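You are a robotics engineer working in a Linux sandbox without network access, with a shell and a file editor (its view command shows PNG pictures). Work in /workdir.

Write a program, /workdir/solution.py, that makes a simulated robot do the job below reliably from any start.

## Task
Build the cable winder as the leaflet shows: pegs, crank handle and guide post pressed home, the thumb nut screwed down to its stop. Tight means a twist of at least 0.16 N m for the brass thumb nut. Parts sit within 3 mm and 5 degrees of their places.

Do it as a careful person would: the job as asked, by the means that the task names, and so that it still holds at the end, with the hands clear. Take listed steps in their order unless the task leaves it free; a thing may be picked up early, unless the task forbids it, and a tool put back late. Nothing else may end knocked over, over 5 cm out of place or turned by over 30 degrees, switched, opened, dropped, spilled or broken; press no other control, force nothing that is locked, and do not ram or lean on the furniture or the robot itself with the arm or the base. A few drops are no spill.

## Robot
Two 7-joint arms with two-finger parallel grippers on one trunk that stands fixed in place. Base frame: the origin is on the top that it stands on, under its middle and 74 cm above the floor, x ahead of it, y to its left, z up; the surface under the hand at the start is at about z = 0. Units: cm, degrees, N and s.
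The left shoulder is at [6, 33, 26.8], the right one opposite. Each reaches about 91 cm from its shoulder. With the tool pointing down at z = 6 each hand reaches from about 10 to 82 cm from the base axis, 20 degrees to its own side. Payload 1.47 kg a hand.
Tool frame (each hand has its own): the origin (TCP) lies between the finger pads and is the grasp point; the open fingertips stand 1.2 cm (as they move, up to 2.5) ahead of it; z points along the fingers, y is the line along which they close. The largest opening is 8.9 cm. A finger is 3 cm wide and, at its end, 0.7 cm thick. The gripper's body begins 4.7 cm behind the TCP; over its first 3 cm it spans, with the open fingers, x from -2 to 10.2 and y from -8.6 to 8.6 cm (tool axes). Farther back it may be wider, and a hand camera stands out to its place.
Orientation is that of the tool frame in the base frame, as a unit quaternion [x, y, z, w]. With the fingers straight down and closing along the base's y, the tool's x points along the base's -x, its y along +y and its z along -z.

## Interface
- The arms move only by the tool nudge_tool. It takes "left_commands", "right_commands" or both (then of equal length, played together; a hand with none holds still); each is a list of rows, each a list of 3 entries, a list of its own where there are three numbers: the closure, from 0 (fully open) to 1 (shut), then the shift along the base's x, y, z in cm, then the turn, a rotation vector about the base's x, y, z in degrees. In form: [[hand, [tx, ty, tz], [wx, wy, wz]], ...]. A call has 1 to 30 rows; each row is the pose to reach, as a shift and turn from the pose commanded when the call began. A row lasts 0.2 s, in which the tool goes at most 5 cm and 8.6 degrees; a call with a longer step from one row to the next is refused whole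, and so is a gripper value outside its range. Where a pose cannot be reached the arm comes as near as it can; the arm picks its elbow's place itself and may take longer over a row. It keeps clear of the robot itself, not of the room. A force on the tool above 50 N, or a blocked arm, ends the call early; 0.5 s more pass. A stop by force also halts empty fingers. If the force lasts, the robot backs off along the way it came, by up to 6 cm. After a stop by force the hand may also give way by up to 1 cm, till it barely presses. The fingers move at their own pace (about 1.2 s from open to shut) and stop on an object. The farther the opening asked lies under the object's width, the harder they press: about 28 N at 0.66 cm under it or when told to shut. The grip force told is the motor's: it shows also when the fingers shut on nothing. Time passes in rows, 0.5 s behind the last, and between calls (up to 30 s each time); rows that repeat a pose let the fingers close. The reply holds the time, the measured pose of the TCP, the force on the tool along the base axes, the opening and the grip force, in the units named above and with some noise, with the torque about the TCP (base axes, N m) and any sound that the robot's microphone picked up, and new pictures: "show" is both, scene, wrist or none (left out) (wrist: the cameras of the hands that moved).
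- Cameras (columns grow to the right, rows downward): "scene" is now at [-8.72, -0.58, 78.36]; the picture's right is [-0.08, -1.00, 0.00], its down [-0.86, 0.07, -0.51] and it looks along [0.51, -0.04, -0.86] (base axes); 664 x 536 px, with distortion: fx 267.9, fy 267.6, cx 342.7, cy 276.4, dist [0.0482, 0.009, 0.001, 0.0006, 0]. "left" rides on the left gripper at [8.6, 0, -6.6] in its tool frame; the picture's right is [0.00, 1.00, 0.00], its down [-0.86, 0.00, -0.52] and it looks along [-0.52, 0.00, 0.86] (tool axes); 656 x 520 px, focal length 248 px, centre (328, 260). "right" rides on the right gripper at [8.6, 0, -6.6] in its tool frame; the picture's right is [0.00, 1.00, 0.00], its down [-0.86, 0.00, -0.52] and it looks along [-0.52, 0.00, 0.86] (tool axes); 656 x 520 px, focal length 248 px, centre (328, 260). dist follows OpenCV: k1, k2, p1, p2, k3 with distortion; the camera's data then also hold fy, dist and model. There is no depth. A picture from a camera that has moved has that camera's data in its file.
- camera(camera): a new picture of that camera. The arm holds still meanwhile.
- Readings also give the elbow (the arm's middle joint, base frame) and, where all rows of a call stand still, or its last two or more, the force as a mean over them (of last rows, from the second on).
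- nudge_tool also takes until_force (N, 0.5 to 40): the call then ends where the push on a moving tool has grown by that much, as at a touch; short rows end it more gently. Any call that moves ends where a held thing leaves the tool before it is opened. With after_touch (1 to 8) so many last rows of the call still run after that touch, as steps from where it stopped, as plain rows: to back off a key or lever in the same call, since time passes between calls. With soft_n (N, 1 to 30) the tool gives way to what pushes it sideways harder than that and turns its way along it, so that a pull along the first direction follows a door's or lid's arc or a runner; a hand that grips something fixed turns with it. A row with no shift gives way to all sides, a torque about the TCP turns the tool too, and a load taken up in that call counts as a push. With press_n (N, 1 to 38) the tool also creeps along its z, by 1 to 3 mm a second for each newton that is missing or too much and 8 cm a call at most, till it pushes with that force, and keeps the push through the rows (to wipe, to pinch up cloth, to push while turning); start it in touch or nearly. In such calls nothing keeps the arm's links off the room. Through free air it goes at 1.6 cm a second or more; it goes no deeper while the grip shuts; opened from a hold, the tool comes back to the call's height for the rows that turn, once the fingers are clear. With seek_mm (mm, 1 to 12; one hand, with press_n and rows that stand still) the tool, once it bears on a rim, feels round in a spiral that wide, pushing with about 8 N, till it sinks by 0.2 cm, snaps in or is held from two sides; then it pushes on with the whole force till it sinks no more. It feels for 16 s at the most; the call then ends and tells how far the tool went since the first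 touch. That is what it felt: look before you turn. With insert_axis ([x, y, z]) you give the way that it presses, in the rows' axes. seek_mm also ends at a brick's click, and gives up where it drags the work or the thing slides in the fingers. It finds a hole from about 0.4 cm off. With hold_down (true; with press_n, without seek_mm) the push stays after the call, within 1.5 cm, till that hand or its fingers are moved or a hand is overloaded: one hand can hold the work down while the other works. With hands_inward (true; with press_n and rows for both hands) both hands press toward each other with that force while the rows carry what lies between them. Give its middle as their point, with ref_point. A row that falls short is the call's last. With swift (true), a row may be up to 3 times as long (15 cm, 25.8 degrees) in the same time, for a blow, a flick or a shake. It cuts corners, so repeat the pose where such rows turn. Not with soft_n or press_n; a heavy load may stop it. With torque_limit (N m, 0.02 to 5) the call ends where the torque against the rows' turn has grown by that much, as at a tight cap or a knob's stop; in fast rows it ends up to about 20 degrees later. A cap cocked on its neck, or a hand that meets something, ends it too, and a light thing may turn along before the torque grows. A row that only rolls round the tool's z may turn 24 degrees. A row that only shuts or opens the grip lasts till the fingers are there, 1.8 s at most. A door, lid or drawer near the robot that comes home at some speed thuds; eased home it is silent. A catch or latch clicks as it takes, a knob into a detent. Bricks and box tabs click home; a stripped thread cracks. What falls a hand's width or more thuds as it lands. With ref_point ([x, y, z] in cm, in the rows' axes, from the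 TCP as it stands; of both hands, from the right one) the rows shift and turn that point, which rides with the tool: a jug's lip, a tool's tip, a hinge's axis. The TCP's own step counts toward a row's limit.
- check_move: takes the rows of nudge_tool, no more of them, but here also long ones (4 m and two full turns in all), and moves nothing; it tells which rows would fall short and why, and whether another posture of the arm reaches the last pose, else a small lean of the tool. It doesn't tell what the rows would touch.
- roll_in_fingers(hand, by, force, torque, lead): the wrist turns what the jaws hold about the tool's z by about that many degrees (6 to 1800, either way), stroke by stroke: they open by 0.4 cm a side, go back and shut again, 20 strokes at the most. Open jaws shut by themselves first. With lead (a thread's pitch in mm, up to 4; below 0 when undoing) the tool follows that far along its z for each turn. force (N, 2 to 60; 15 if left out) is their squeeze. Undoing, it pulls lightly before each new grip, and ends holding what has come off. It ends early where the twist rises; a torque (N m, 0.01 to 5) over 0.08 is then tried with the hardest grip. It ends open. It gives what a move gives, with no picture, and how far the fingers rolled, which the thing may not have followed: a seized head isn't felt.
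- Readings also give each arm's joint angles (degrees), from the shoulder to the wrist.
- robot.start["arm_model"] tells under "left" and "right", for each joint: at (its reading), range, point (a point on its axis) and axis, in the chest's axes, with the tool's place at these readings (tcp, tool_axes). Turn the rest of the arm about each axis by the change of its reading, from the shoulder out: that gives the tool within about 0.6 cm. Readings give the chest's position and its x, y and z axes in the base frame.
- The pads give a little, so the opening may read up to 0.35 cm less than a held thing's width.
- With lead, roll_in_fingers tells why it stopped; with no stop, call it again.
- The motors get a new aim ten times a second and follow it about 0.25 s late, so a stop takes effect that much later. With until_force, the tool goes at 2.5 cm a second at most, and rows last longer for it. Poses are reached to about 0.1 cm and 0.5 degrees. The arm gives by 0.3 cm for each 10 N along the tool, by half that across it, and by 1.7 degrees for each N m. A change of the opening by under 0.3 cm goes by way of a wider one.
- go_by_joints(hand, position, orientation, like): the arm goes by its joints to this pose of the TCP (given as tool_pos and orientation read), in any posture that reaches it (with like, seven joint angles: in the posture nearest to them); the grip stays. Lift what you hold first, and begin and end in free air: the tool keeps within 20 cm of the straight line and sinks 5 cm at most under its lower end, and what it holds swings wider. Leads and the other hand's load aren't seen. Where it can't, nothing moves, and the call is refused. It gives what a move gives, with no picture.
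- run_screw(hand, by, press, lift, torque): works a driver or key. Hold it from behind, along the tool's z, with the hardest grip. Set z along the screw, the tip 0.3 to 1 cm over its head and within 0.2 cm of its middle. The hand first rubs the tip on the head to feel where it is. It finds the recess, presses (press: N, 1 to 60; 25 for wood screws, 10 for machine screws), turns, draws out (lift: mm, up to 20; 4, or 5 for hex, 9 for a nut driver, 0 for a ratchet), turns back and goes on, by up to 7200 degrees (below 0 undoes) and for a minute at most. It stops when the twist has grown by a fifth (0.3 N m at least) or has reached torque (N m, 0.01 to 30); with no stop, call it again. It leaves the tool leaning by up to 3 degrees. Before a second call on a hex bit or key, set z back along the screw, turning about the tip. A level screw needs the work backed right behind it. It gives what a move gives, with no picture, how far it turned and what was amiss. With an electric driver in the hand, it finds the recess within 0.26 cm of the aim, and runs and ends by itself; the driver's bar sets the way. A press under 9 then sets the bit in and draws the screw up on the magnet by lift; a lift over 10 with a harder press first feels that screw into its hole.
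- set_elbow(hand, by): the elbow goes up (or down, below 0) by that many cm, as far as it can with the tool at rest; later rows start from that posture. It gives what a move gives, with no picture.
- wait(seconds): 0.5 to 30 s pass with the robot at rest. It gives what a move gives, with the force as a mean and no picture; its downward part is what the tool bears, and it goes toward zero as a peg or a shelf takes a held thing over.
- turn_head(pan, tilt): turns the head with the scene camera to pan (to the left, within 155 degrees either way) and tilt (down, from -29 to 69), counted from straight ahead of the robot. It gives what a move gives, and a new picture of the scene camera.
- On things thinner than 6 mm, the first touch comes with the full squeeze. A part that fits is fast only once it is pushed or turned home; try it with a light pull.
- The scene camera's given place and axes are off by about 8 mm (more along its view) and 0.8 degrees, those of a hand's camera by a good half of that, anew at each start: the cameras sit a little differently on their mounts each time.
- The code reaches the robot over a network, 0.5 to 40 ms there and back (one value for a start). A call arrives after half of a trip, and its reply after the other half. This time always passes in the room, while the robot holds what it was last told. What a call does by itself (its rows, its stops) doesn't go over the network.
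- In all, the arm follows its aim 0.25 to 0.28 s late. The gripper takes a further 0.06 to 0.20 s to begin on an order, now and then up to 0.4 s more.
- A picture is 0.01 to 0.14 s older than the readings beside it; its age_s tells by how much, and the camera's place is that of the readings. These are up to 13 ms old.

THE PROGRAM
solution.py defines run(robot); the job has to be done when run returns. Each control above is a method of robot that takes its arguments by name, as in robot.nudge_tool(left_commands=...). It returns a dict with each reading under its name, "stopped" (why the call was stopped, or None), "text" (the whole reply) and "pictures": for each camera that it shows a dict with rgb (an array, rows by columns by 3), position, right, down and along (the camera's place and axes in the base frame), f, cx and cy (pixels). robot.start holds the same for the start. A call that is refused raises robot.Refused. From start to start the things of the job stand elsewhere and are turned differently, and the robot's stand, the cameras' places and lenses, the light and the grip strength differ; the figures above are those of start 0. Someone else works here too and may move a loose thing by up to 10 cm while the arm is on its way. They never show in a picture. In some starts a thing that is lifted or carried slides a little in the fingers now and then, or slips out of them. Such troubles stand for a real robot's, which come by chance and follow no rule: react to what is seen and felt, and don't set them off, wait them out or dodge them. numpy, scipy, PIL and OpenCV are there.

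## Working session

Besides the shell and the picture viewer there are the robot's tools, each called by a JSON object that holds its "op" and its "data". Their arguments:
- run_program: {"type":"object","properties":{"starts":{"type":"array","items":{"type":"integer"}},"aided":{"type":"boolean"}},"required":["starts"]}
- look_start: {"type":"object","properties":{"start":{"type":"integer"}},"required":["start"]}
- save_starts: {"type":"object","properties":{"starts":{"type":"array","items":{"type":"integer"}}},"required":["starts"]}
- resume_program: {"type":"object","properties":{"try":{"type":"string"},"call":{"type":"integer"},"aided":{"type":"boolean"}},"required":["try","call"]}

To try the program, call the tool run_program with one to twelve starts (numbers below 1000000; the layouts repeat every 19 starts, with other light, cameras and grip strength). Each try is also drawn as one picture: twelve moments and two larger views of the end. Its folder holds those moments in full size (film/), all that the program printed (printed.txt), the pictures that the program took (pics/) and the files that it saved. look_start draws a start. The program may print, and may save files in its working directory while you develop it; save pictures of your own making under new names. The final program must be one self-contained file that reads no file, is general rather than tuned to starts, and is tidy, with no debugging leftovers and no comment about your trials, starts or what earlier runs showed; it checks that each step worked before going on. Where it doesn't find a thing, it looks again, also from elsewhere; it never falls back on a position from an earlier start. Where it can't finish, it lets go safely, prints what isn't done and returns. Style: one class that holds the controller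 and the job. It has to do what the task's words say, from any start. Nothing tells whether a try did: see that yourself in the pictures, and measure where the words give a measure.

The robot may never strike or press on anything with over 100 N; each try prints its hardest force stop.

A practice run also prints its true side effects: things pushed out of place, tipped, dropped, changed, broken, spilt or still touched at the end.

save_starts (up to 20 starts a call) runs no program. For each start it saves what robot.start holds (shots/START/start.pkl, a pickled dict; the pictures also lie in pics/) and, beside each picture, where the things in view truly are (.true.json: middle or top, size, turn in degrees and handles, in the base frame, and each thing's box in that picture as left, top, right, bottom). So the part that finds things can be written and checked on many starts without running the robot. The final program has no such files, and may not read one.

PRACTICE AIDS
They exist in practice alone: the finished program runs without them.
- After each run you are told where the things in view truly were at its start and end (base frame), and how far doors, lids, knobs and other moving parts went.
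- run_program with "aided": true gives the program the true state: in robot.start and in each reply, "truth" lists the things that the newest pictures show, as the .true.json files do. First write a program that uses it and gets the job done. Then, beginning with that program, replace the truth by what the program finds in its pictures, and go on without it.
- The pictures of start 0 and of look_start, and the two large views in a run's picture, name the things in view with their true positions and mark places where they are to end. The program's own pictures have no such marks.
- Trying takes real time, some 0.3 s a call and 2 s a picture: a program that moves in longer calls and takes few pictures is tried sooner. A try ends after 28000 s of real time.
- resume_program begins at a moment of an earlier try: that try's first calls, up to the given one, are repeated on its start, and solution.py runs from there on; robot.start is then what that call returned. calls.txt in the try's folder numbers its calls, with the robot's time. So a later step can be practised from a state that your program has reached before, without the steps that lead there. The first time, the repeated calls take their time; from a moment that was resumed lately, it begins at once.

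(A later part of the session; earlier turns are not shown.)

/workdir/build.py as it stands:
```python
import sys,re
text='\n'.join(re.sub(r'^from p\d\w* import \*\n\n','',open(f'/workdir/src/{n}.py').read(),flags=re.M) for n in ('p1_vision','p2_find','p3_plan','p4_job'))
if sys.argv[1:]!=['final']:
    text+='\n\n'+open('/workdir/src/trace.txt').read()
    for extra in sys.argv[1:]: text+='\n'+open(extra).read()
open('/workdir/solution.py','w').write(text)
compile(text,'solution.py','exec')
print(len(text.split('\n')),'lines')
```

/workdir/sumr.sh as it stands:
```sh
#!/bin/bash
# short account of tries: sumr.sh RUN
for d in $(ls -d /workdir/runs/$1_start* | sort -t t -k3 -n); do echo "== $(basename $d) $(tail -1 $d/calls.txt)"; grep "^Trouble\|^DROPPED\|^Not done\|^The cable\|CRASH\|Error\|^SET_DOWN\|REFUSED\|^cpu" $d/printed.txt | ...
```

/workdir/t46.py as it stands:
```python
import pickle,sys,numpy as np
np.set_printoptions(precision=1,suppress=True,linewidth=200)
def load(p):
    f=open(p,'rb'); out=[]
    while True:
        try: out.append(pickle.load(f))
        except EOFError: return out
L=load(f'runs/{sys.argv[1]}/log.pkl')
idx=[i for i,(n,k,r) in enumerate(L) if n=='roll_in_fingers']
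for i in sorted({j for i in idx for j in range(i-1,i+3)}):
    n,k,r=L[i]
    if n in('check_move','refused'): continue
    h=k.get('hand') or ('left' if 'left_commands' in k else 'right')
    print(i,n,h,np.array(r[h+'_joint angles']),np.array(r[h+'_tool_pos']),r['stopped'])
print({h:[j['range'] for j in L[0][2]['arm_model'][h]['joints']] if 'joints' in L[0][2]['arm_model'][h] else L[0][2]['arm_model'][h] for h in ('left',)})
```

{"op": "run_program", "data": {"starts": [123,124,125,126], "aided": true}}

```text
start 123: the program ran to its end; ended at 906 s after 450 calls; force stops 0; side effects: none; picture: runs/033_start123/film.png
truly, at the start (base frame, cm): winder foot middle [12.9, 2.7, 5.8], turned -98.0 degrees; orange bearing ring middle [35.5, -12.2, 0.6], turned 76.0 degrees; blue disc middle [41.9, 5.1, 1.6], turned 29.0 degrees; yellow disc middle [29.4, 18.2, 1.3], turned 173.0 degrees; winding peg middle [29.5, -12.7, 2.7], turned 21.0 degrees; winding peg middle [48.6, -13.5, 2.7], turned -56.0 degrees; winding peg middle [49.0, -19.2, 2.7], turned -99.0 degrees; winding peg middle [11.1, -16.7, 2.7], turned 168.0 degrees; brass thumb nut middle [46.4, -31.5, 0.7], turned -82.0 degrees; red crank handle middle [17.2, -13.8, 2.7], turned -133.0 degrees; black guide post middle [23.1, -12.2, 3.6], turned -40.0 degrees; peg block middle [31.5, -24.5, 0.9], turned -90.0 degrees; cable winder leaflet middle [61.9, -8.9, 13.3], turned -89.0 degrees; light switch rocker middle [73.5, -47.0, 45.3], turned to 7.0 degrees (shut -7.0, open 7.0); black fuse cap middle [41.5, 28.5, 1.3], turned 90.0 degrees; ceramic fuse middle [42.8, 35.5, 2.0], turned 90.0 degrees
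truly, at the end (base frame, cm): winder foot middle [12.9, 2.8, 5.8], turned -98.0 degrees; blue disc middle [13.3, 5.1, 4.6], turned -7.0 degrees; yellow disc middle [13.3, 5.2, 8.9], turned -97.0 degrees; winding peg middle [16.3, 4.8, 5.9], turned 18.0 degrees; winding peg middle [12.9, 2.2, 5.9], turned 140.0 degrees; brass thumb nut middle [13.3, 5.1, 10.9], turned 7.0 degrees; red crank handle middle [10.6, 3.1, 10.4], turned -130.0 degrees; black guide post middle [12.2, -3.3, 4.2], turned -50.0 degrees; silver battery charger middle [39.8, 51.0, 3.4], turned 90.0 degrees; plug block middle [42.8, 56.0, 1.8], turned -90.0 degrees; green blanking plug middle [39.8, 42.0, 2.4], turned 90.0 degrees; purple cell middle [43.9, 41.5, 3.5], turned -90.0 degrees; purple cell middle [47.7, 41.5, 3.5], turned 90.0 degrees; charging bar leaflet middle [62.9, 54.0, 13.3], turned -90.0 degrees; black fuse cap middle [41.5, 28.5, 1.3], turned 90.0 degrees; peg block middle [31.5, -24.5, 0.9], turned -90.0 degrees
truly, parts that move: light switch rocker turns from -7 (shut) to 7 (open) degrees: 7 at the start, 7 to 7 on the way, 7 at the end
 e55 press_n=13  snap
   443 t894 nudge l 3 [12.42, -3.62, 7.78] F [0.8, -0.5, 0.6] w 2.77 0.0 e55  
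   444 t896 nudge l 7 [12.35, -3.64, 17.34] F [-0.4, -0.1, -0.8] w 2.77 0.0 e56  
   445 t897 nudge l 1 [12.35, -3.63, 17.29] F [0.8, 0.3, 0.1] w 2.77 0.1 e56 show=wrist  
  * is_seated ('post', True, array([ 0.  , -0.  , -0.27,  0.  ])) ['0.83/82']
The post is mounted.
  * complete [13.26  5.21] -97.9 spool -97.1 ['0.83/82']
FINISH 
RECOVER 
   446 t899 nudge l 3 [12.35, -3.62, 17.29] F [-0.2, 0.5, 0.3] w 2.77 0.1 e56  
   447 t899 nudge l 1 [12.32, -3.61, 17.53] F [-0.1, 0.1, -1.0] w 2.77 0.1 e56  
   449 t905 nudge l 20 [33.15, 49.63, 28.21] F [0.6, 0.1, 0.7] w 2.77 0.0 e52  
   450 t906 nudge l 3 [29.9, 55.67, 29.81] F [0.0, 0.3, 0.0] w 2.77 0.1 e51  
The cable winder is built.
cpu 71

start 124: the program ran to its end; ended at 948 s after 462 calls; force stops 0; side effects: none; picture: runs/033_start124/film.png
truly, at the start (base frame, cm): winder foot middle [16.9, -1.0, 5.8], turned -146.0 degrees; orange bearing ring middle [38.9, -5.2, 0.6], turned -59.0 degrees; blue disc middle [16.3, 22.3, 1.6], turned 82.0 degrees; yellow disc middle [30.1, 14.8, 1.3], turned 111.0 degrees; winding peg middle [44.4, -18.2, 2.7], turned 100.0 degrees; winding peg middle [11.3, -14.1, 2.7], turned -15.0 degrees; winding peg middle [28.5, -5.4, 2.7], turned -4.0 degrees; winding peg middle [15.7, -19.0, 2.7], turned 25.0 degrees; brass thumb nut middle [29.8, 4.9, 0.7], turned 49.0 degrees; red crank handle middle [11.3, -20.6, 2.7], turned -42.0 degrees; black guide post middle [38.0, -15.1, 3.6], turned -145.0 degrees; cable winder leaflet middle [55.3, 6.2, 13.3], turned -93.0 degrees; peg block middle [26.5, -19.5, 0.9], turned -90.0 degrees; black fuse cap middle [36.5, 33.5, 1.3], turned 90.0 degrees; ceramic fuse middle [37.8, 40.5, 2.0], turned 90.0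 degrees; purple cell middle [38.9, 46.5, 3.5], turned -90.0 degrees
truly, at the end (base frame, cm): winder foot middle [16.9, -1.0, 5.8], turned -146.0 degrees; blue disc middle [18.9, 0.3, 4.6], turned 35.0 degrees; yellow disc middle [18.9, 0.3, 8.9], turned -145.0 degrees; winding peg middle [17.2, 2.8, 5.9], turned 121.0 degrees; winding peg middle [20.6, -2.2, 5.9], turned -11.0 degrees; winding peg middle [16.5, -1.4, 5.9], turned -24.0 degrees; winding peg middle [21.4, 2.0, 5.9], turned 26.0 degrees; brass thumb nut middle [18.9, 0.3, 10.9], turned 37.0 degrees; red crank handle middle [15.6, 0.9, 10.4], turned -165.0 degrees; black guide post middle [11.9, -4.4, 4.2], turned -171.0 degrees; silver battery charger middle [34.8, 56.0, 3.4], turned 90.0 degrees; green blanking plug middle [34.8, 47.0, 2.4], turned 90.0 degrees; purple cell middle [38.9, 46.5, 3.5], turned -90.0 degrees; plug block middle [37.8, 61.0, 1.8], turned -90.0 degrees; purple cell middle [42.7, 46.5, 3.5], turned 90.0 degrees; charging bar leaflet middle [57.8, 59.0, 13.3], turned -90.0 degrees
ress_n=13  snap
   455 t937 nudge l 3 [11.92, -4.44, 7.53] F [-0.1, -0.6, 0.0] w 2.81 0.0 e56  
   456 t939 nudge l 7 [11.98, -4.32, 16.92] F [-0.4, 0.3, -0.5] w 2.81 0.0 e57  
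   457 t940 nudge l 1 [11.98, -4.33, 16.88] F [0.8, 0.0, -0.6] w 2.81 0.1 e57 show=wrist  
  * is_seated ('post', True, array([-0.  , -0.  ,  0.01,  0.  ])) ['0.98/92']
The post is mounted.
  * complete [18.93  0.26] -145.9 spool -145.2 ['0.98/92']
FINISH 
RECOVER 
   458 t941 nudge l 3 [11.98, -4.33, 16.88] F [0.4, -0.3, 0.6] w 2.81 0.1 e57  
   459 t942 nudge l 1 [11.81, -4.28, 17.52] F [-0.1, -0.2, -0.4] w 2.81 0.1 e56  
   461 t946 nudge l 20 [34.7, 46.5, 27.44] F [0.9, -0.2, -0.4] w 2.81 0.0 e51  
   462 t948 nudge l 4 [29.65, 55.56, 30.03] F [-0.4, 0.3, 0.1] w 2.81 0.1 e49  
The cable winder is built.
cpu 77

start 125: the program ran to its end; ended at 914 s after 490 calls; force stops 0; side effects: none; picture: runs/033_start125/film.png
truly, at the start (base frame, cm): winder foot middle [18.9, 0.1, 5.8], turned 12.0 degrees; orange bearing ring middle [34.2, 8.6, 0.6], turned -123.0 degrees; blue disc middle [24.3, 14.1, 1.6], turned -9.0 degrees; yellow disc middle [38.1, 19.1, 1.3], turned -100.0 degrees; winding peg middle [40.7, 10.4, 2.7], turned -95.0 degrees; winding peg middle [31.7, -29.0, 2.7], turned 108.0 degrees; winding peg middle [18.0, -9.4, 2.7], turned 44.0 degrees; winding peg middle [32.3, 0.3, 2.7], turned -145.0 degrees; brass thumb nut middle [43.1, 0.0, 0.7], turned -179.0 degrees; red crank handle middle [7.5, -15.5, 2.7], turned -74.0 degrees; black guide post middle [11.3, -20.2, 3.6], turned 110.0 degrees; peg block middle [26.5, -19.5, 0.9], turned -90.0 degrees; cable winder leaflet middle [57.0, 4.9, 13.3], turned -90.0 degrees; black fuse cap middle [36.5, 33.5, 1.3], turned 90.0 degrees; light switch rocker middle [68.5, -42.0, 45.3], turned to 7.0 degrees (shut -7.0, open 7.0); ceramic fuse middle [37.8, 40.5, 2.0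], turned 90.0 degrees
truly, at the end (base frame, cm): winder foot middle [18.9, 0.1, 5.8], turned 12.0 degrees; blue disc middle [16.5, -0.4, 4.6], turned 12.0 degrees; yellow disc middle [16.5, -0.4, 8.9], turned 12.0 degrees; winding peg middle [17.1, -3.3, 5.9], turned -134.0 degrees; winding peg middle [13.5, -1.0, 5.9], turned -176.0 degrees; winding peg middle [19.4, 0.2, 5.9], turned 43.0 degrees; winding peg middle [15.8, 2.5, 5.9], turned -117.0 degrees; brass thumb nut middle [16.5, -0.4, 10.9], turned 157.0 degrees; red crank handle middle [19.4, -2.3, 10.4], turned -42.0 degrees; black guide post middle [24.7, 1.4, 4.2], turned 137.0 degrees; silver battery charger middle [34.8, 56.0, 3.4], turned 90.0 degrees; green blanking plug middle [34.8, 47.0, 2.4], turned 90.0 degrees; purple cell middle [38.9, 46.5, 3.5], turned -90.0 degrees; plug block middle [37.8, 61.0, 1.8], turned -90.0 degrees; purple cell middle [42.7, 46.5, 3.5], turned 90.0 degrees; charging bar leaflet middle [57.8, 59.0, 13.3], turned -90.0 degrees
truly, parts that move: light switch rocker turns from -7 (shut) to 7 (open) degrees: 7 at the start, 7 to 7 on the way, 7 at the end
 much 
   483 t903 nudge l 8 [25.29, 1.83, 7.86] F [-2.4, 2.4, 13.1] w 1.75 15.2 e56 press_n=13  snap
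   484 t905 nudge l 3 [25.29, 1.84, 7.85] F [0.6, -0.4, 0.3] w 2.76 0.1 e56  
   485 t907 nudge l 7 [25.26, 1.95, 17.15] F [1.1, 0.5, 0.4] w 2.76 0.0 e57  
   486 t908 nudge l 1 [25.22, 1.91, 17.06] F [-0.4, -0.4, -1.0] w 2.76 0.0 e56 show=wrist  
  * is_seated ('post', True, array([-0.  ,  0.  ,  0.01, -0.  ])) ['0.79/104']
The post is mounted.
  * complete [16.42 -0.46] 12.4 spool 11.6 ['0.79/104']
FINISH 
RECOVER 
   487 t909 nudge l 3 [25.22, 1.92, 17.06] F [0.3, -0.3, -0.4] w 2.76 0.0 e56  
   488 t910 nudge l 1 [25.22, 1.93, 17.52] F [-0.5, -0.2, 0.1] w 2.76 0.0 e56  
   490 t914 nudge l 19 [30.04, 56.09, 29.82] F [-0.5, 1.0, -0.4] w 2.76 0.1 e54  
The cable winder is built.
cpu 75

start 126: the program ran to its end; ended at 1174 s after 511 calls; force stops 0; side effects: none; picture: runs/033_start126/film.png
truly, at the start (base frame, cm): winder foot middle [28.3, -3.0, 5.8], turned -74.0 degrees; orange bearing ring middle [45.2, -20.9, 0.6], turned -149.0 degrees; blue disc middle [21.6, 16.4, 1.6], turned -61.0 degrees; yellow disc middle [46.0, 19.7, 1.3], turned 95.0 degrees; winding peg middle [32.5, 8.5, 2.7], turned 127.0 degrees; winding peg middle [17.7, -27.8, 2.7], turned -43.0 degrees; winding peg middle [43.7, 9.6, 2.7], turned -48.0 degrees; winding peg middle [40.2, -2.7, 2.7], turned -122.0 degrees; brass thumb nut middle [46.1, -8.2, 0.7], turned -100.0 degrees; red crank handle middle [26.7, -36.0, 2.7], turned -102.0 degrees; black guide post middle [40.7, -32.0, 3.6], turned -42.0 degrees; black fuse cap middle [41.5, 28.5, 1.3], turned 90.0 degrees; peg block middle [31.5, -24.5, 0.9], turned -90.0 degrees; cable winder leaflet middle [61.0, -9.3, 13.3], turned -91.0 degrees; ceramic fuse middle [42.8, 35.5, 2.0], turned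 90.0 degrees; purple cell middle [43.9, 41.5, 3.5], turned -90.0 degrees
truly, at the end (base frame, cm): winder foot middle [28.3, -3.1, 5.8], turned -74.0 degrees; blue disc middle [27.6, -0.8, 4.6], turned -73.0 degrees; yellow disc middle [27.6, -0.8, 8.9], turned -73.0 degrees; winding peg middle [30.5, 0.1, 5.9], turned 112.0 degrees; winding peg middle [24.8, -1.7, 5.9], turned 109.0 degrees; winding peg middle [26.8, 2.1, 5.9], turned -43.0 degrees; winding peg middle [28.5, -3.6, 5.9], turned -124.0 degrees; brass thumb nut middle [27.6, -0.8, 10.9], turned -105.0 degrees; red crank handle middle [26.0, -3.8, 10.4], turned -154.0 degrees; black guide post middle [30.0, -8.9, 4.2], turned 4.0 degrees; silver battery charger middle [39.8, 51.0, 3.4], turned 90.0 degrees; plug block middle [42.8, 56.0, 1.8], turned -90.0 degrees; green blanking plug middle [39.8, 42.0, 2.4], turned 90.0 degrees; purple cell middle [43.9, 41.5, 3.5], turned -90.0 degrees; purple cell middle [47.7, 41.5, 3.5], turned 90.0 degrees; charging bar leaflet middle [62.8, 54.0, 13.3], turned -90.0 degrees
t1163 nudge r 8 [29.95, -8.85, 7.52] F [-1.4, -1.8, 12.6] w 1.82 24.9 e56 press_n=13  snap
   505 t1165 nudge r 3 [29.95, -8.85, 7.52] F [-0.2, -0.5, 0.2] w 2.77 0.0 e56  
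   506 t1167 nudge r 7 [29.83, -8.95, 16.96] F [0.7, -0.2, 0.4] w 2.77 0.1 e56  
   507 t1167 nudge r 1 [29.83, -8.94, 16.93] F [-0.2, -0.2, -1.1] w 2.77 0.0 e56 show=wrist  
  * is_seated ('post', True, array([ 0.  ,  0.01, -0.03,  0.  ])) ['0.77/90']
The post is mounted.
  * complete [27.57 -0.79] -73.8 spool -74.0 ['0.77/90']
FINISH 
RECOVER 
   508 t1169 nudge r 3 [29.83, -8.94, 16.92] F [0.3, 0.4, 0.9] w 2.77 0.0 e56  
   509 t1170 nudge r 1 [29.85, -8.93, 17.55] F [0.0, 0.7, -0.1] w 2.77 0.0 e56  
   511 t1174 nudge r 17 [29.86, -55.83, 29.95] F [0.0, 0.3, -0.5] w 2.77 0.0 e51  
The cable winder is built.
cpu 569
```

```bash
cd /workdir; ./sumr.sh 033; for s in 123 124 125 126; do echo $s; python3 t46.py 033_start$s | grep -v "^{" | cut -c1-150; done; grep -c go_by runs/033_*/calls.txt; grep -n "is_seated ('post'" runs/033_start123/printed.txt
```

```text
== 033_start123 450 905.9 s nudge_tool
      2 Trouble: the nut didn't come tight.
      1 The cable winder is built.
      1 cpu 71
   seeks 3, aligns 20
== 033_start124 462 947.9 s nudge_tool
      1 Trouble: the nut isn't where it was.
      2 Trouble: the nut didn't come tight.
      1 The cable winder is built.
      1 cpu 77
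   seeks 5, aligns 20
== 033_start125 490 914.1 s nudge_tool
      1 Trouble: the ring isn't where it was.
      2 Trouble: the nut didn't come tight.
      1 The cable winder is built.
      1 cpu 75
   seeks 2, aligns 20
== 033_start126 511 1173.6 s nudge_tool
      1 Trouble: the nut didn't come tight.
      1 Trouble: no nut is found within reach.
      1 Trouble: the nut didn't come tight.
      1 The cable winder is built.
      1 cpu 569
   seeks 3, aligns 20
123
291 nudge_tool right [ 44.9 -10.1  33.5 142.1   8.9  46.2  94.6] [13.4  5.1 13.8] stopped in row 5 (right hand): the force on the tool changed by as m
292 roll_in_fingers right [  2.3 -28.4  74.2 140.2  35.5  53.9 175.4] [13.3  5.1 13.4] None
293 roll_in_fingers right [  1.6 -29.1  75.5 140.7  36.5  52.8 175.3] [13.3  5.2 12.9] None
294 nudge_tool right [ 19.3 -15.9  59.4 141.5  18.4  48.2  87.9] [13.2  5.  13.8] None
295 nudge_tool right [ 19.2 -16.   59.4 141.5  18.4  48.2  88. ] [13.2  5.  13.8] None
337 nudge_tool left [139.6 -57.8 -62.  156.2 -52.2  71.2 -55.2] [13.3  5.1 13.1] None
338 roll_in_fingers left [ 133.7  -50.   -58.   157.1  -46.    64.6 -120.6] [13.3  5.1 13. ] None
339 nudge_tool left [122.9 -40.6 -48.6 158.7 -35.9  56.7 -68.6] [13.2  5.1 13. ] None
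340 nudge_tool left [122.9 -40.6 -48.6 158.8 -35.9  56.7 -68.7] [13.2  5.2 12.9] None
380 nudge_tool right [101.1  -7.8 -21.9 142.5  -3.9  44.7 -59.8] [13.2  5.1 13. ] None
381 roll_in_fingers right [ 78.6  -7.2   0.5 142.7   0.3  44.2  85.3] [13.3  5.1 12.9] the twist at the wrist rose to the torque asked for
382 nudge_tool right [ 82.9  -7.1  -3.6 142.2  -0.5  44.9 -38.3] [13.2  5.1 13.1] None
383 nudge_tool right [ 83.7  -7.2  -4.4 142.6  -0.6  44.5 -62. ] [13.2  5.1 12.9] None
124
299 nudge_tool left [ 51.7 -15.8  16.2 148.8   7.4  46.6  86.3] [18.9  0.3 13.7] stopped in row 3 (left hand): the force on the tool changed by as muc
300 roll_in_fingers left [ 55.3 -14.4  12.8 148.8   5.7  46.  -92.8] [18.9  0.3 13.2] None
301 roll_in_fingers left [  59.9  -13.8    8.3  149.2    3.6   44.8 -161. ] [18.9  0.3 12.8] None
302 nudge_tool left [ 43.7 -16.9  24.8 148.9  10.1  46.6 -42. ] [18.9  0.3 13.8] None
303 nudge_tool left [ 24.  -20.9  44.3 148.1  19.8  48.9  77.2] [18.8  0.2 13.8] None
345 nudge_tool right [135.4 -30.7 -65.5 146.4 -35.8  53.1  13.2] [18.9  0.3 13. ] None
346 roll_in_fingers right [101.7 -15.4 -32.9 148.1 -11.9  45.5  54.4] [18.9  0.3 13. ] None
347 nudge_tool right [107.5 -16.7 -38.7 148.  -14.2  45.9  -3.4] [18.8  0.4 13. ] None
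348 nudge_tool right [107.5 -16.6 -38.7 148.  -14.3  45.9  -3.3] [18.8  0.4 13. ] None
388 nudge_tool left [ 78.6 -14.4 -10.2 149.2  -3.7  45.1  -9.8] [18.9  0.3 13. ] None
389 roll_in_fingers left [ 80.9 -14.5 -12.4 149.3  -4.5  45.  -39. ] [18.9  0.3 13. ] the twist at the wrist rose to the torque asked for
390 nudge_tool left [ 76.2 -14.6  -7.7 149.5  -2.8  45.1 -10.4] [18.8  0.4 13. ] None
391 nudge_tool left [ 75.6 -19.8  -6.8 145.6  -2.9  54.1 -10.2] [18.8  0.4 17.6] None
125
294 nudge_tool left [ 59.5 -15.9  13.7 149.    3.8  46.5 -91.9] [16.4 -0.5 13.8] stopped in row 2 (left hand): the force on the tool changed by as muc
295 roll_in_fingers left [  65.6  -15.7    7.2  149.9    2.3   45.1 -161.7] [16.5 -0.4 13.5] None
296 roll_in_fingers left [  65.7  -15.6    6.6  150.1    3.3   44.6 -163.8] [16.5 -0.3 13.3] None
297 nudge_tool left [ 56.  -15.7  16.7 148.6   6.3  47.  -94. ] [16.4 -0.4 13.7] None
298 nudge_tool left [ 56.  -15.7  16.6 148.6   6.3  47.  -94.1] [16.4 -0.5 13.7] None
337 nudge_tool right [ 47.3 -18.2  25.4 151.1  10.8  45.6  61. ] [16.4 -0.5 13.1] None
338 roll_in_fingers right [ 32.9 -21.1  39.8 150.6  18.2  46.9 115.5] [16.4 -0.3 13.2] None
339 nudge_tool right [ 42.3 -18.5  30.5 150.7  12.5  46.3  59.8] [16.4 -0.5 13. ] None
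340 nudge_tool right [ 42.2 -18.6  30.5 150.7  12.5  46.3  59.9] [16.4 -0.5 13. ] None
381 nudge_tool left [ 53.  -15.2  19.5 149.3   7.2  45.3  24.2] [16.6 -0.5 13.1] None
382 roll_in_fingers left [ 46.4 -16.   26.3 149.4   9.7  45.4  28.6] [16.6 -0.4 13. ] the twist at the wrist rose to the torque asked for
383 nudge_tool left [ 47.4 -16.1  25.6 149.5   9.5  45.4  22.9] [16.4 -0.4 13. ] None
384 nudge_tool left [ 47.8 -21.4  24.1 145.6  10.4  54.4  21.9] [16.3 -0.4 17.5] None
126
294 nudge_tool left [  5.4  -8.6  51.3 138.7  10.1  47.3  96.5] [27.6 -0.9 13.8] stopped in row 2 (left hand): the force on the tool changed by as muc
295 roll_in_fingers left [ 31.6  -4.8  25.1 138.3   4.3  47.2 -79.7] [27.7 -0.8 13.4] None
296 roll_in_fingers left [  35.2   -4.1   21.4  138.6    3.9   46.3 -149.9] [27.7 -0.8 12.9] None
297 nudge_tool left [ 28.9  -6.4  28.2 139.3   4.7  46.3 -25.5] [27.6 -0.8 13.7] None
298 nudge_tool left [ 20.7  -6.6  36.4 139.1   6.   46.5 100.2] [27.6 -0.8 13.6] None
398 nudge_tool right [ 58.3  -7.3  -2.3 142.5  -0.4  44.6  53.7] [27.7 -0.8 13.1] None
399 roll_in_fingers right [ 44.9  -7.6  11.1 142.7   2.   44.5 112.1] [27.7 -0.9 13. ] None
400 nudge_tool right [ 48.2  -7.6   8.2 142.5   1.3  45.   52.3] [27.4 -0.8 13.1] None
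401 nudge_tool right [ 48.2  -7.6   8.2 142.5   1.3  45.   52.2] [27.4 -0.8 13.1] None
443 nudge_tool left [ 99.2  -5.8 -41.3 139.2  -5.4  45.8 -86.1] [27.5 -0.9 13. ] None
444 roll_in_fingers left [ 80.4  -4.5 -23.  139.1  -2.4  45.5  27.2] [27.7 -0.9 12.9] the twist at the wrist rose to the torque asked for
445 nudge_tool left [ 81.6  -5.1 -23.9 139.7  -3.1  45.  -88.1] [27.5 -0.9 13. ] None
446 nudge_tool left [ 85.9 -10.3 -27.5 136.   -6.1  53.3 -85.4] [27.5 -0.9 17.5] None
runs/033_start123/calls.txt:0
runs/033_start124/calls.txt:0
runs/033_start125/calls.txt:0
runs/033_start126/calls.txt:0
522:  * is_seated ('post', True, array([ 0.  , -0.  , -0.27,  0.  ])) ['0.83/82']
```

```bash
cd /workdir && grep -n "Trouble\|take_stock\|is_seated ('nut\|PICK\|MOUNT" runs/033_start126/printed.txt | cut -c1-260 | tail -22; awk '/Trouble: the nut didn/{c++} c==1' runs/033_start126/printed.txt | cut -c1-170 | head -90
```

```text
199:PICK right peg at [43.65  9.57  0.  ] tilt -0 swing 56 cost 0.1
213:MOUNT right peg at [25.92  1.62  3.2 ] tilt -1 swing 62 cost 0.6
241:PICK left peg at [ 17.59 -27.91   0.  ] tilt -35 swing 124 cost 3.0
256:MOUNT left peg at [24.97 -2.38  3.2 ] tilt -35 swing -87 cost 1.7
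279:PICK left yellow at [45.97 19.63  0.  ] tilt -18 swing 68 cost 1.2
294:MOUNT left yellow at [27.71 -0.81  7.6 ] tilt -18 swing -44 cost 0.6
318:PICK left nut at [46.02 -8.3  -0.  ] tilt 0 swing 106 cost 0.1
333:MOUNT left nut at [27.63 -0.79 11.  ] tilt -1 swing 105 cost 0.0
356:Trouble: the nut didn't come tight.
380:  * take_stock missing ['handle']; block[ 31.49 -24.53  -0.  ] nut[27.59 -0.87 10.27] post[ 40.65 -32.06   0.  ] ['0.24/218']
401:  * take_stock missing ['nut']; block[ 31.48 -24.56  -0.  ] post[ 40.66 -32.08   0.  ] handle[ 26.66 -36.22   0.  ] ['0.23/403']
402:Trouble: no nut is found within reach.
426:  * take_stock missing []; block[ 31.48 -24.56  -0.  ] nut[27.57 -0.87 10.26] post[ 40.68 -32.06   0.  ] handle[ 26.62 -36.17   0.  ] ['0.44/422']
427:PICK right nut at [27.57 -0.87 10.26] tilt 0 swing -54 cost 0.0
444:Trouble: the nut didn't come tight.
468:  * take_stock missing []; block[ 31.47 -24.56  -0.  ] nut[27.58 -0.88 10.27] post[ 40.64 -32.07   0.  ] handle[ 26.66 -36.09   0.  ] ['0.41/466']
469:PICK left nut at [27.58 -0.88 10.27] tilt 0 swing -90 cost 0.0
489:  * is_seated ('nut', True, array([ 0.  , -0.  , -0.01,  0.  ])) ['0.79/85']
492:PICK left handle at [ 26.66 -36.09   0.  ] tilt 35 swing -2 cost 3.7
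506:MOUNT left handle at [26.86 -4.22  7.65] tilt 35 swing -43 cost 1.3
533:PICK right post at [ 40.64 -32.07   0.  ] tilt 0 swing -107 cost 0.5
547:MOUNT right post at [29.93 -9.01  0.55] tilt 0 swing -104 cost 0.0
Trouble: the nut didn't come tight.
RECOVER 
   299 t685 nudge l 3 [27.57, -0.84, 13.63] F [0.4, 0.1, 0.1] w 4.45 0.1 e56  
   300 t686 nudge l 3 [27.53, -0.81, 17.57] F [0.0, -0.2, 0.3] w 4.45 0.1 e56  
SURVEY 
   302 t691 nudge l 20 [25.77, 4.5, 20.31] F [-0.4, 0.2, -0.6] w 0.53 0.1 e54  
   303 t695 nudge l 18 [24.12, 9.18, 23.11] F [1.0, -1.0, -0.4] w 0.53 0.0 e56  
   304 t696 nudge l 1 [24.11, 9.18, 23.1] F [-0.1, -0.4, 0.4] w 0.53 0.0 e56 show=wrist  
   306 t700 nudge l 16 [38.01, -0.93, 22.91] F [0.8, 0.4, 0.2] w 0.53 0.1 e57  
   307 t700 nudge l 1 [37.99, -0.92, 22.92] F [0.1, 0.5, 0.5] w 0.53 0.1 e57 show=wrist  
   309 t704 nudge l 18 [40.0, 17.21, 22.97] F [-0.3, 0.0, -0.4] w 0.53 0.0 e55  
   310 t705 nudge l 1 [40.0, 17.19, 22.97] F [-1.0, 0.5, 0.4] w 0.53 0.1 e54 show=wrist  
   312 t709 nudge l 18 [27.93, 25.23, 22.96] F [1.6, 0.5, -0.9] w 0.53 0.2 e50  
   313 t710 nudge l 1 [27.94, 25.23, 22.96] F [1.1, 0.2, 0.4] w 0.53 0.0 e50 show=wrist  
   315 t713 nudge l 12 [29.9, 55.97, 30.03] F [0.8, -0.3, 0.4] w 0.53 0.1 e53  
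   317 t718 nudge r 20 [35.56, -29.89, 26.28] F [0.6, -0.1, -0.4] w 0.51 0.0 e53  
   318 t722 nudge r 18 [24.09, -10.68, 23.11] F [-0.4, -0.3, 0.4] w 0.51 0.1 e56  
   319 t723 nudge r 1 [24.1, -10.7, 23.11] F [-0.4, 0.1, 0.1] w 0.51 0.0 e56 show=wrist  
   321 t727 nudge r 16 [38.04, -0.95, 22.91] F [-0.1, 0.0, -0.9] w 0.51 0.0 e57  
   322 t727 nudge r 1 [38.04, -0.95, 22.9] F [0.2, 0.1, 0.0] w 0.51 0.1 e57 show=wrist  
   324 t732 nudge r 18 [39.86, -18.82, 23.06] F [0.3, 0.1, 0.0] w 0.51 0.1 e54  
   325 t732 nudge r 1 [39.87, -18.78, 23.08] F [-0.1, -0.7, -0.1] w 0.51 0.1 e54 show=wrist  
   327 t736 nudge r 18 [27.92, -26.85, 22.96] F [-0.3, -0.8, 0.5] w 0.51 0.1 e47  
   328 t737 nudge r 1 [27.93, -26.83, 22.96] F [-0.1, 0.7, 0.6] w 0.51 0.0 e47 show=wrist  
  * take_stock missing ['handle']; block[ 31.49 -24.53  -0.  ] nut[27.59 -0.87 10.27] post[ 40.65 -32.06   0.  ] ['0.24/218']
   330 t770 nudge r 9 [30.08, -3.86, 23.01] F [0.6, 0.3, 0.2] w 0.51 0.0 e53  
   331 t770 nudge r 1 [30.09, -3.9, 23.0] F [0.1, 0.2, 0.6] w 0.51 0.1 e52 show=wrist  
   333 t775 nudge r 20 [37.79, -8.83, 22.92] F [-0.3, -0.2, 0.5] w 0.51 0.0 e55  
   334 t779 nudge r 18 [44.06, -14.89, 23.0] F [-0.2, -0.1, 1.3] w 0.51 0.1 e57  
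   335 t780 nudge r 1 [44.07, -14.89, 22.99] F [0.1, 0.2, -0.5] w 0.51 0.1 e57 show=wrist  
   337 t783 nudge r 13 [31.95, -30.78, 23.11] F [0.2, -0.1, 0.0] w 0.51 0.0 e48  
   338 t784 nudge r 1 [31.97, -30.76, 23.11] F [0.7, 0.4, -0.4] w 0.51 0.1 e48 show=wrist  
   340 t786 nudge r 10 [24.01, -14.74, 22.92] F [1.1, -0.8, -0.9] w 0.51 0.1 e32  
   341 t788 set_e r 0 [24.05, -14.77, 22.97] F [-0.6, 0.2, -0.1] w 0.51 0.1 e43 by=30  
   342 t788 nudge r 1 [24.06, -14.79, 22.89] F [0.5, -0.6, 0.5] w 0.51 0.0 e43 show=wrist  
   344 t792 nudge r 15 [30.1, -56.35, 30.13] F [0.9, -0.7, 0.6] w 0.51 0.0 e52  
   346 t796 nudge l 18 [30.15, 2.03, 23.12] F [-0.3, -0.1, -0.3] w 0.53 0.0 e56  
   347 t797 nudge l 1 [30.14, 2.11, 23.1] F [0.3, -0.1, -0.1] w 0.53 0.0 e56 show=wrist  
   349 t802 nudge l 20 [38.06, 7.29, 22.99] F [0.5, -0.3, -0.1] w 0.53 0.1 e56  
   350 t805 nudge l 17 [44.1, 13.05, 23.16] F [-0.2, -0.5, 0.7] w 0.53 0.0 e56  
   351 t806 nudge l 1 [44.08, 13.04, 23.16] F [1.0, 0.4, 0.4] w 0.53 0.0 e56 show=wrist  
   353 t809 nudge l 13 [31.98, 29.24, 22.64] F [-0.9, 0.1, 0.4] w 0.53 0.0 e46  
   354 t810 nudge l 1 [32.0, 29.22, 22.66] F [-0.3, -0.3, 0.2] w 0.53 0.0 e47 show=wrist  
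   356 t813 nudge l 10 [23.96, 13.04, 23.32] F [0.2, 0.1, -0.3] w 0.53 0.1 e39  
   357 t813 nudge l 1 [23.95, 13.02, 23.34] F [0.7, -0.2, -0.5] w 0.53 0.1 e39 show=wrist  
  * take_stock missing ['nut']; block[ 31.48 -24.56  -0.  ] post[ 40.66 -32.08   0.  ] handle[ 26.66 -36.22   0.  ] ['0.23/403']
Trouble: no nut is found within reach.
RECOVER 
   358 t844 nudge l 3 [23.95, 13.02, 23.34] F [0.4, -0.4, -0.9] w 0.53 0.1 e39  
   359 t845 nudge l 1 [23.95, 13.02, 23.34] F [-0.2, 0.1, -0.4] w 0.53 0.0 e39  
SURVEY 
   361 t850 nudge l 20 [24.13, 10.33, 23.03] F [-0.5, -0.6, -0.4] w 0.53 0.1 e53  
   362 t852 nudge l 9 [23.98, 9.11, 22.95] F [1.6, -0.1, -0.2] w 0.53 0.1 e56  
   363 t853 nudge l 1 [23.98, 9.13, 22.94] F [0.3, -1.2, 0.0] w 0.53 0.1 e56 show=wrist  
   365 t857 nudge l 16 [37.97, -0.72, 23.03] F [0.3, 0.1, 0.0] w 0.53 0.1 e57  
   366 t857 nudge l 1 [37.96, -0.73, 23.03] F [-0.2, 1.0, -0.9] w 0.53 0.0 e57 show=wrist  
   368 t862 nudge l 18 [39.9, 16.93, 23.03] F [-0.1, -0.2, 0.3] w 0.53 0.0 e55  
   369 t862 nudge l 1 [39.91, 16.91, 23.03] F [0.0, -0.1, -0.8] w 0.53 0.1 e54 show=wrist  
   371 t866 nudge l 18 [28.07, 25.24, 22.96] F [0.7, 0.2, 0.9] w 0.53 0.1 e50  
   372 t867 nudge l 1 [28.08, 25.24, 22.96] F [-0.2, 0.5, -0.4] w 0.53 0.0 e50 show=wrist  
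   374 t870 nudge l 12 [30.06, 56.1, 30.3] F [0.1, 0.1, 0.1] w 0.53 0.1 e53  
   376 t875 nudge r 20 [35.46, -29.58, 26.21] F [1.0, -0.2, -0.6] w 0.51 0.1 e47  
   377 t879 nudge r 18 [24.11, -11.01, 23.02] F [-0.1, -0.6, 0.2] w 0.51 0.1 e49  
   378 t880 nudge r 1 [24.1, -11.03, 23.01] F [1.0, -0.1, -1.5] w 0.51 0.1 e49 show=wrist  
   380 t883 nudge r 16 [37.96, -0.84, 23.07] F [0.0, 0.0, -1.0] w 0.51 0.0 e56  
   381 t884 nudge r 1 [37.94, -0.85, 23.06] F [-0.2, -0.3, -0.8] w 0.51 0.0 e56 show=wrist  
   383 t888 nudge r 18 [40.0, -18.87, 22.98] F [0.6, 0.6, 0.0] w 0.51 0.0 e53  
   384 t889 nudge r 1 [40.0, -18.85, 22.98] F [1.3, 0.5, 0.1] w 0.51 0.1 e53 show=wrist  
   386 t893 nudge r 18 [28.04, -26.89, 23.01] F [0.3, 0.6, 0.2] w 0.51 0.0 e51  
   387 t894 nudge r 1 [28.06, -26.88, 23.02] F [-0.8, -0.1, -0.2] w 0.51 0.1 e51 show=wrist  
  * take_stock missing []; block[ 31.48 -24.56  -0.  ] nut[27.57 -0.87 10.26] post[ 40.68 -32.06   0.  ] handle[ 26.62 -36.17   0.  ] ['0.44/422']
PICK right nut at [27.57 -0.87 10.26] tilt 0 swing -54 cost 0.0
   390 t929 nudge r 18 [27.43, -0.87, 17.49] F [-0.4, -1.0, 0.0] w 4.71 0.1 e57  
   391 t929 nudge r 1 [27.44, -0.89, 17.51] F [0.0, 0.2, 0.3] w 4.73 0.1 e57 show=wrist  
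  * track_part [27.58 -0.83 10.26] ['0.87'] ['0.87/85']
   392 t931 nudge r 2 [27.58, -0.91, 15.6] F [0.1, 0.1, -0.1] w 4.73 0.0 e57 until_force=6  
   393 t932 nudge r 1 [27.6, -0.9, 15.62] F [1.0, -0.3, -0.6] w 4.69 0.1 e57 show=wrist  
  * track_part [27.61 -0.85 10.26] ['0.80', '0.37'] ['0.37/101']
   394 t932 nudge r 1 [27.51, -0.79, 14.88] F [0.2, -0.3, 0.2] w 4.69 0.0 e57 until_force=6  
   395 t933 nudge r 1 [27.54, -0.93, 13.77] F [0.8, 0.2, -0.2] w 4.69 0.1 e57 until_force=6  
   396 t934 nudge r 1 [27.68, -0.86, 13.09] F [0.3, 0.0, 0.0] w 4.74 0.0 e56 until_force=6  
   397 t936 nudge r 3 [27.68, -0.83, 13.06] F [-0.6, 0.9, 0.8] w 2.97 27.1 e56  
   398 t937 nudge r 1 [27.68, -0.83, 13.06] F [0.5, 0.1, 1.0] w 2.97 27.0 e56 show=wrist  
  * track_hold nut [-0.12  0.02  2.8 ] [-0. -0. -1.] first 0.80 best 0.80 TRUE [-0.09 -0.03  2.06] tilt 0/0 err [-0.04  0.04  0.03] ['0.80/86']
TIGHTEN 
   399 t943 roll_ r 0 [27.66, -0.91, 13.04] F [-0.5, 0.6, 1.9] w 4.47 0.1 e57 by=60 force=15 torque=0.22 lead=1.25  
   400 t945 nudge r 10 [27.45, -0.83, 13.1] F [0.1, 0.0, 0.7] w 4.47 0.0 e56  
  * complete failed []
```

```bash
cd /workdir && sed -n 400,440p src/p4_job.py; grep -n "def find_small" -A75 src/p2_find.py
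```

```text
    def choose_rescue(self, kind):
        """A way to take up a part that lies awkwardly, or else a small part that hems it in."""
        wanted = [part for part in self.loose if part.kind == kind]
        near = [thing for thing in self.loose if thing.kind != kind
                and any(np.linalg.norm(centre(thing) - centre(part)) < 9 for part in wanted)]
        for parts in (wanted, near):
            way = self.cheapest([way for part in parts if part.kind in SMALL
                                 for way in self.picks(part, spare_holds(part), .6)])
            if way:
                return way
        raise RuntimeError(f"no {kind} is found within reach")

    def choose_mounting(self, seats):
        """The best way to bring the held part to one of some seats, or None."""
        kind, swing = self.hold.kind, polar(self.hand, self.pose(self.hand))[3]
        spins = SPINS[::6] if kind in DISCS else SPINS
        ways = [way for way in self.mountings(self.hold, seats, spins) if way.hand == self.hand]
        for way in ways:
            way.cost += 2 * (kind == "yellow" and way.spin != 0) + abs(polar(way.hand, way.pose)[3] - swing) / 200
        return self.cheapest(ways)

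    def choose_rest(self):
        """A way to put the held part on a free spot: upright, or else lying ready for the slanting grip."""
        kind, hand, obstacles = self.hold.kind, self.hand, self.obstacles()
        room = CELL * distance_transform_edt(~(around(self.winder() + self.loose, 0) | (self.clutter > 0)))
        merit = np.minimum(room - RADIUS[kind], 5) - .12 * np.linalg.norm(AREA - [32, self.foot.pos[1] / 3, 0], axis=-1)
        while merit.max() > -3:
            spot = AREA[np.unravel_index(merit.argmax(), merit.shape)]
            merit[np.linalg.norm(AREA - spot, axis=-1) < 6] = -9
            plans = []
            for place in (resting(self.hold, spot, yaw) for yaw in SPINS):
                holds = [self.hold, holds_for(place)[0]] if is_lying(place) else [self.hold]
                plans += product(*[postures(hold, place, [0], 1.8, *obstacles) for hold in holds])
            for plan in sorted(plans, key=lambda plan: sum(way.cost for way in plan)):
                if all(way.hand == hand and way.cost < 3 for way in plan) and all(map(self.is_reachable, plan)):
                    return plan[0]
        raise RuntimeError(f"there is no free spot for the {kind}")

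    # ------------------------------------------------------------------------ taking up and setting down

    def track_part(self, view, part, close=False):
272:def find_small(views, wanted, known, earlier):
273-    """The wanted small parts, where they last were or anywhere else; a weak match counts if no better one turns up."""
274-    def accept(least):
275-        for part in sorted(fitted, key=evidence, reverse=True):
276-            if part.kind in missing and evidence(part) > least and is_plausible(views, part, known + found):
277-                found.append(part)
278-                missing.remove(part.kind)
279-
280-    found, missing, fitted = [], list(wanted), [refined(views, part, known) for part in earlier]
281-    accept(.07)
282-    for (cells, level, pitch), kind in product(resting_places(views, known), SMALL):
283-        others, propped = known + found, 0 < pitch < 90
284-        for guess in candidates(views, kind, cells, level, pitch) if kind in missing else []:
285-            fitted.append(either_way(views, refined(views, guess, others, propped=propped), others, propped=propped))
286-        accept(.07)
287-    accept(0)
288-    return found
289-
290-
291-def find_flat(views, kind, known):
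292-    """The block or a loose disc, in a list that is empty if it isn't seen.  A disc may have fallen onto something."""
293-    rough = rough_flat(views, kind)
294-    if rough is None:
295-        return []
296-    flat = refined(views, rough, known, .5, (6, 4, 2))
297-    if flat.share < .6 and kind in DISCS:
298-        guesses = [posed(kind, rough.pos + level * UP) for level in (.8, 1.7)]
299-        guesses += [posed(kind, rough.pos, yaw, pitch) for yaw in range(0, 360, 45) for pitch in (10, 20)]
300-        fitted = [refined(views, guess, known, .8, (10, 7, 4, 3, 2), propped=True) for guess in guesses]
301-        flat = best_fit([flat] + [disc for disc in fitted if disc.share > flat.share + .1])
302-    flat = refined(views, turned_to_holes(views, flat), known)
303-    return [flat] if flat.share > .5 else []
```

```bash
cd /workdir && python3 build.py src/tangle.txt
```

```text
1727 lines
```

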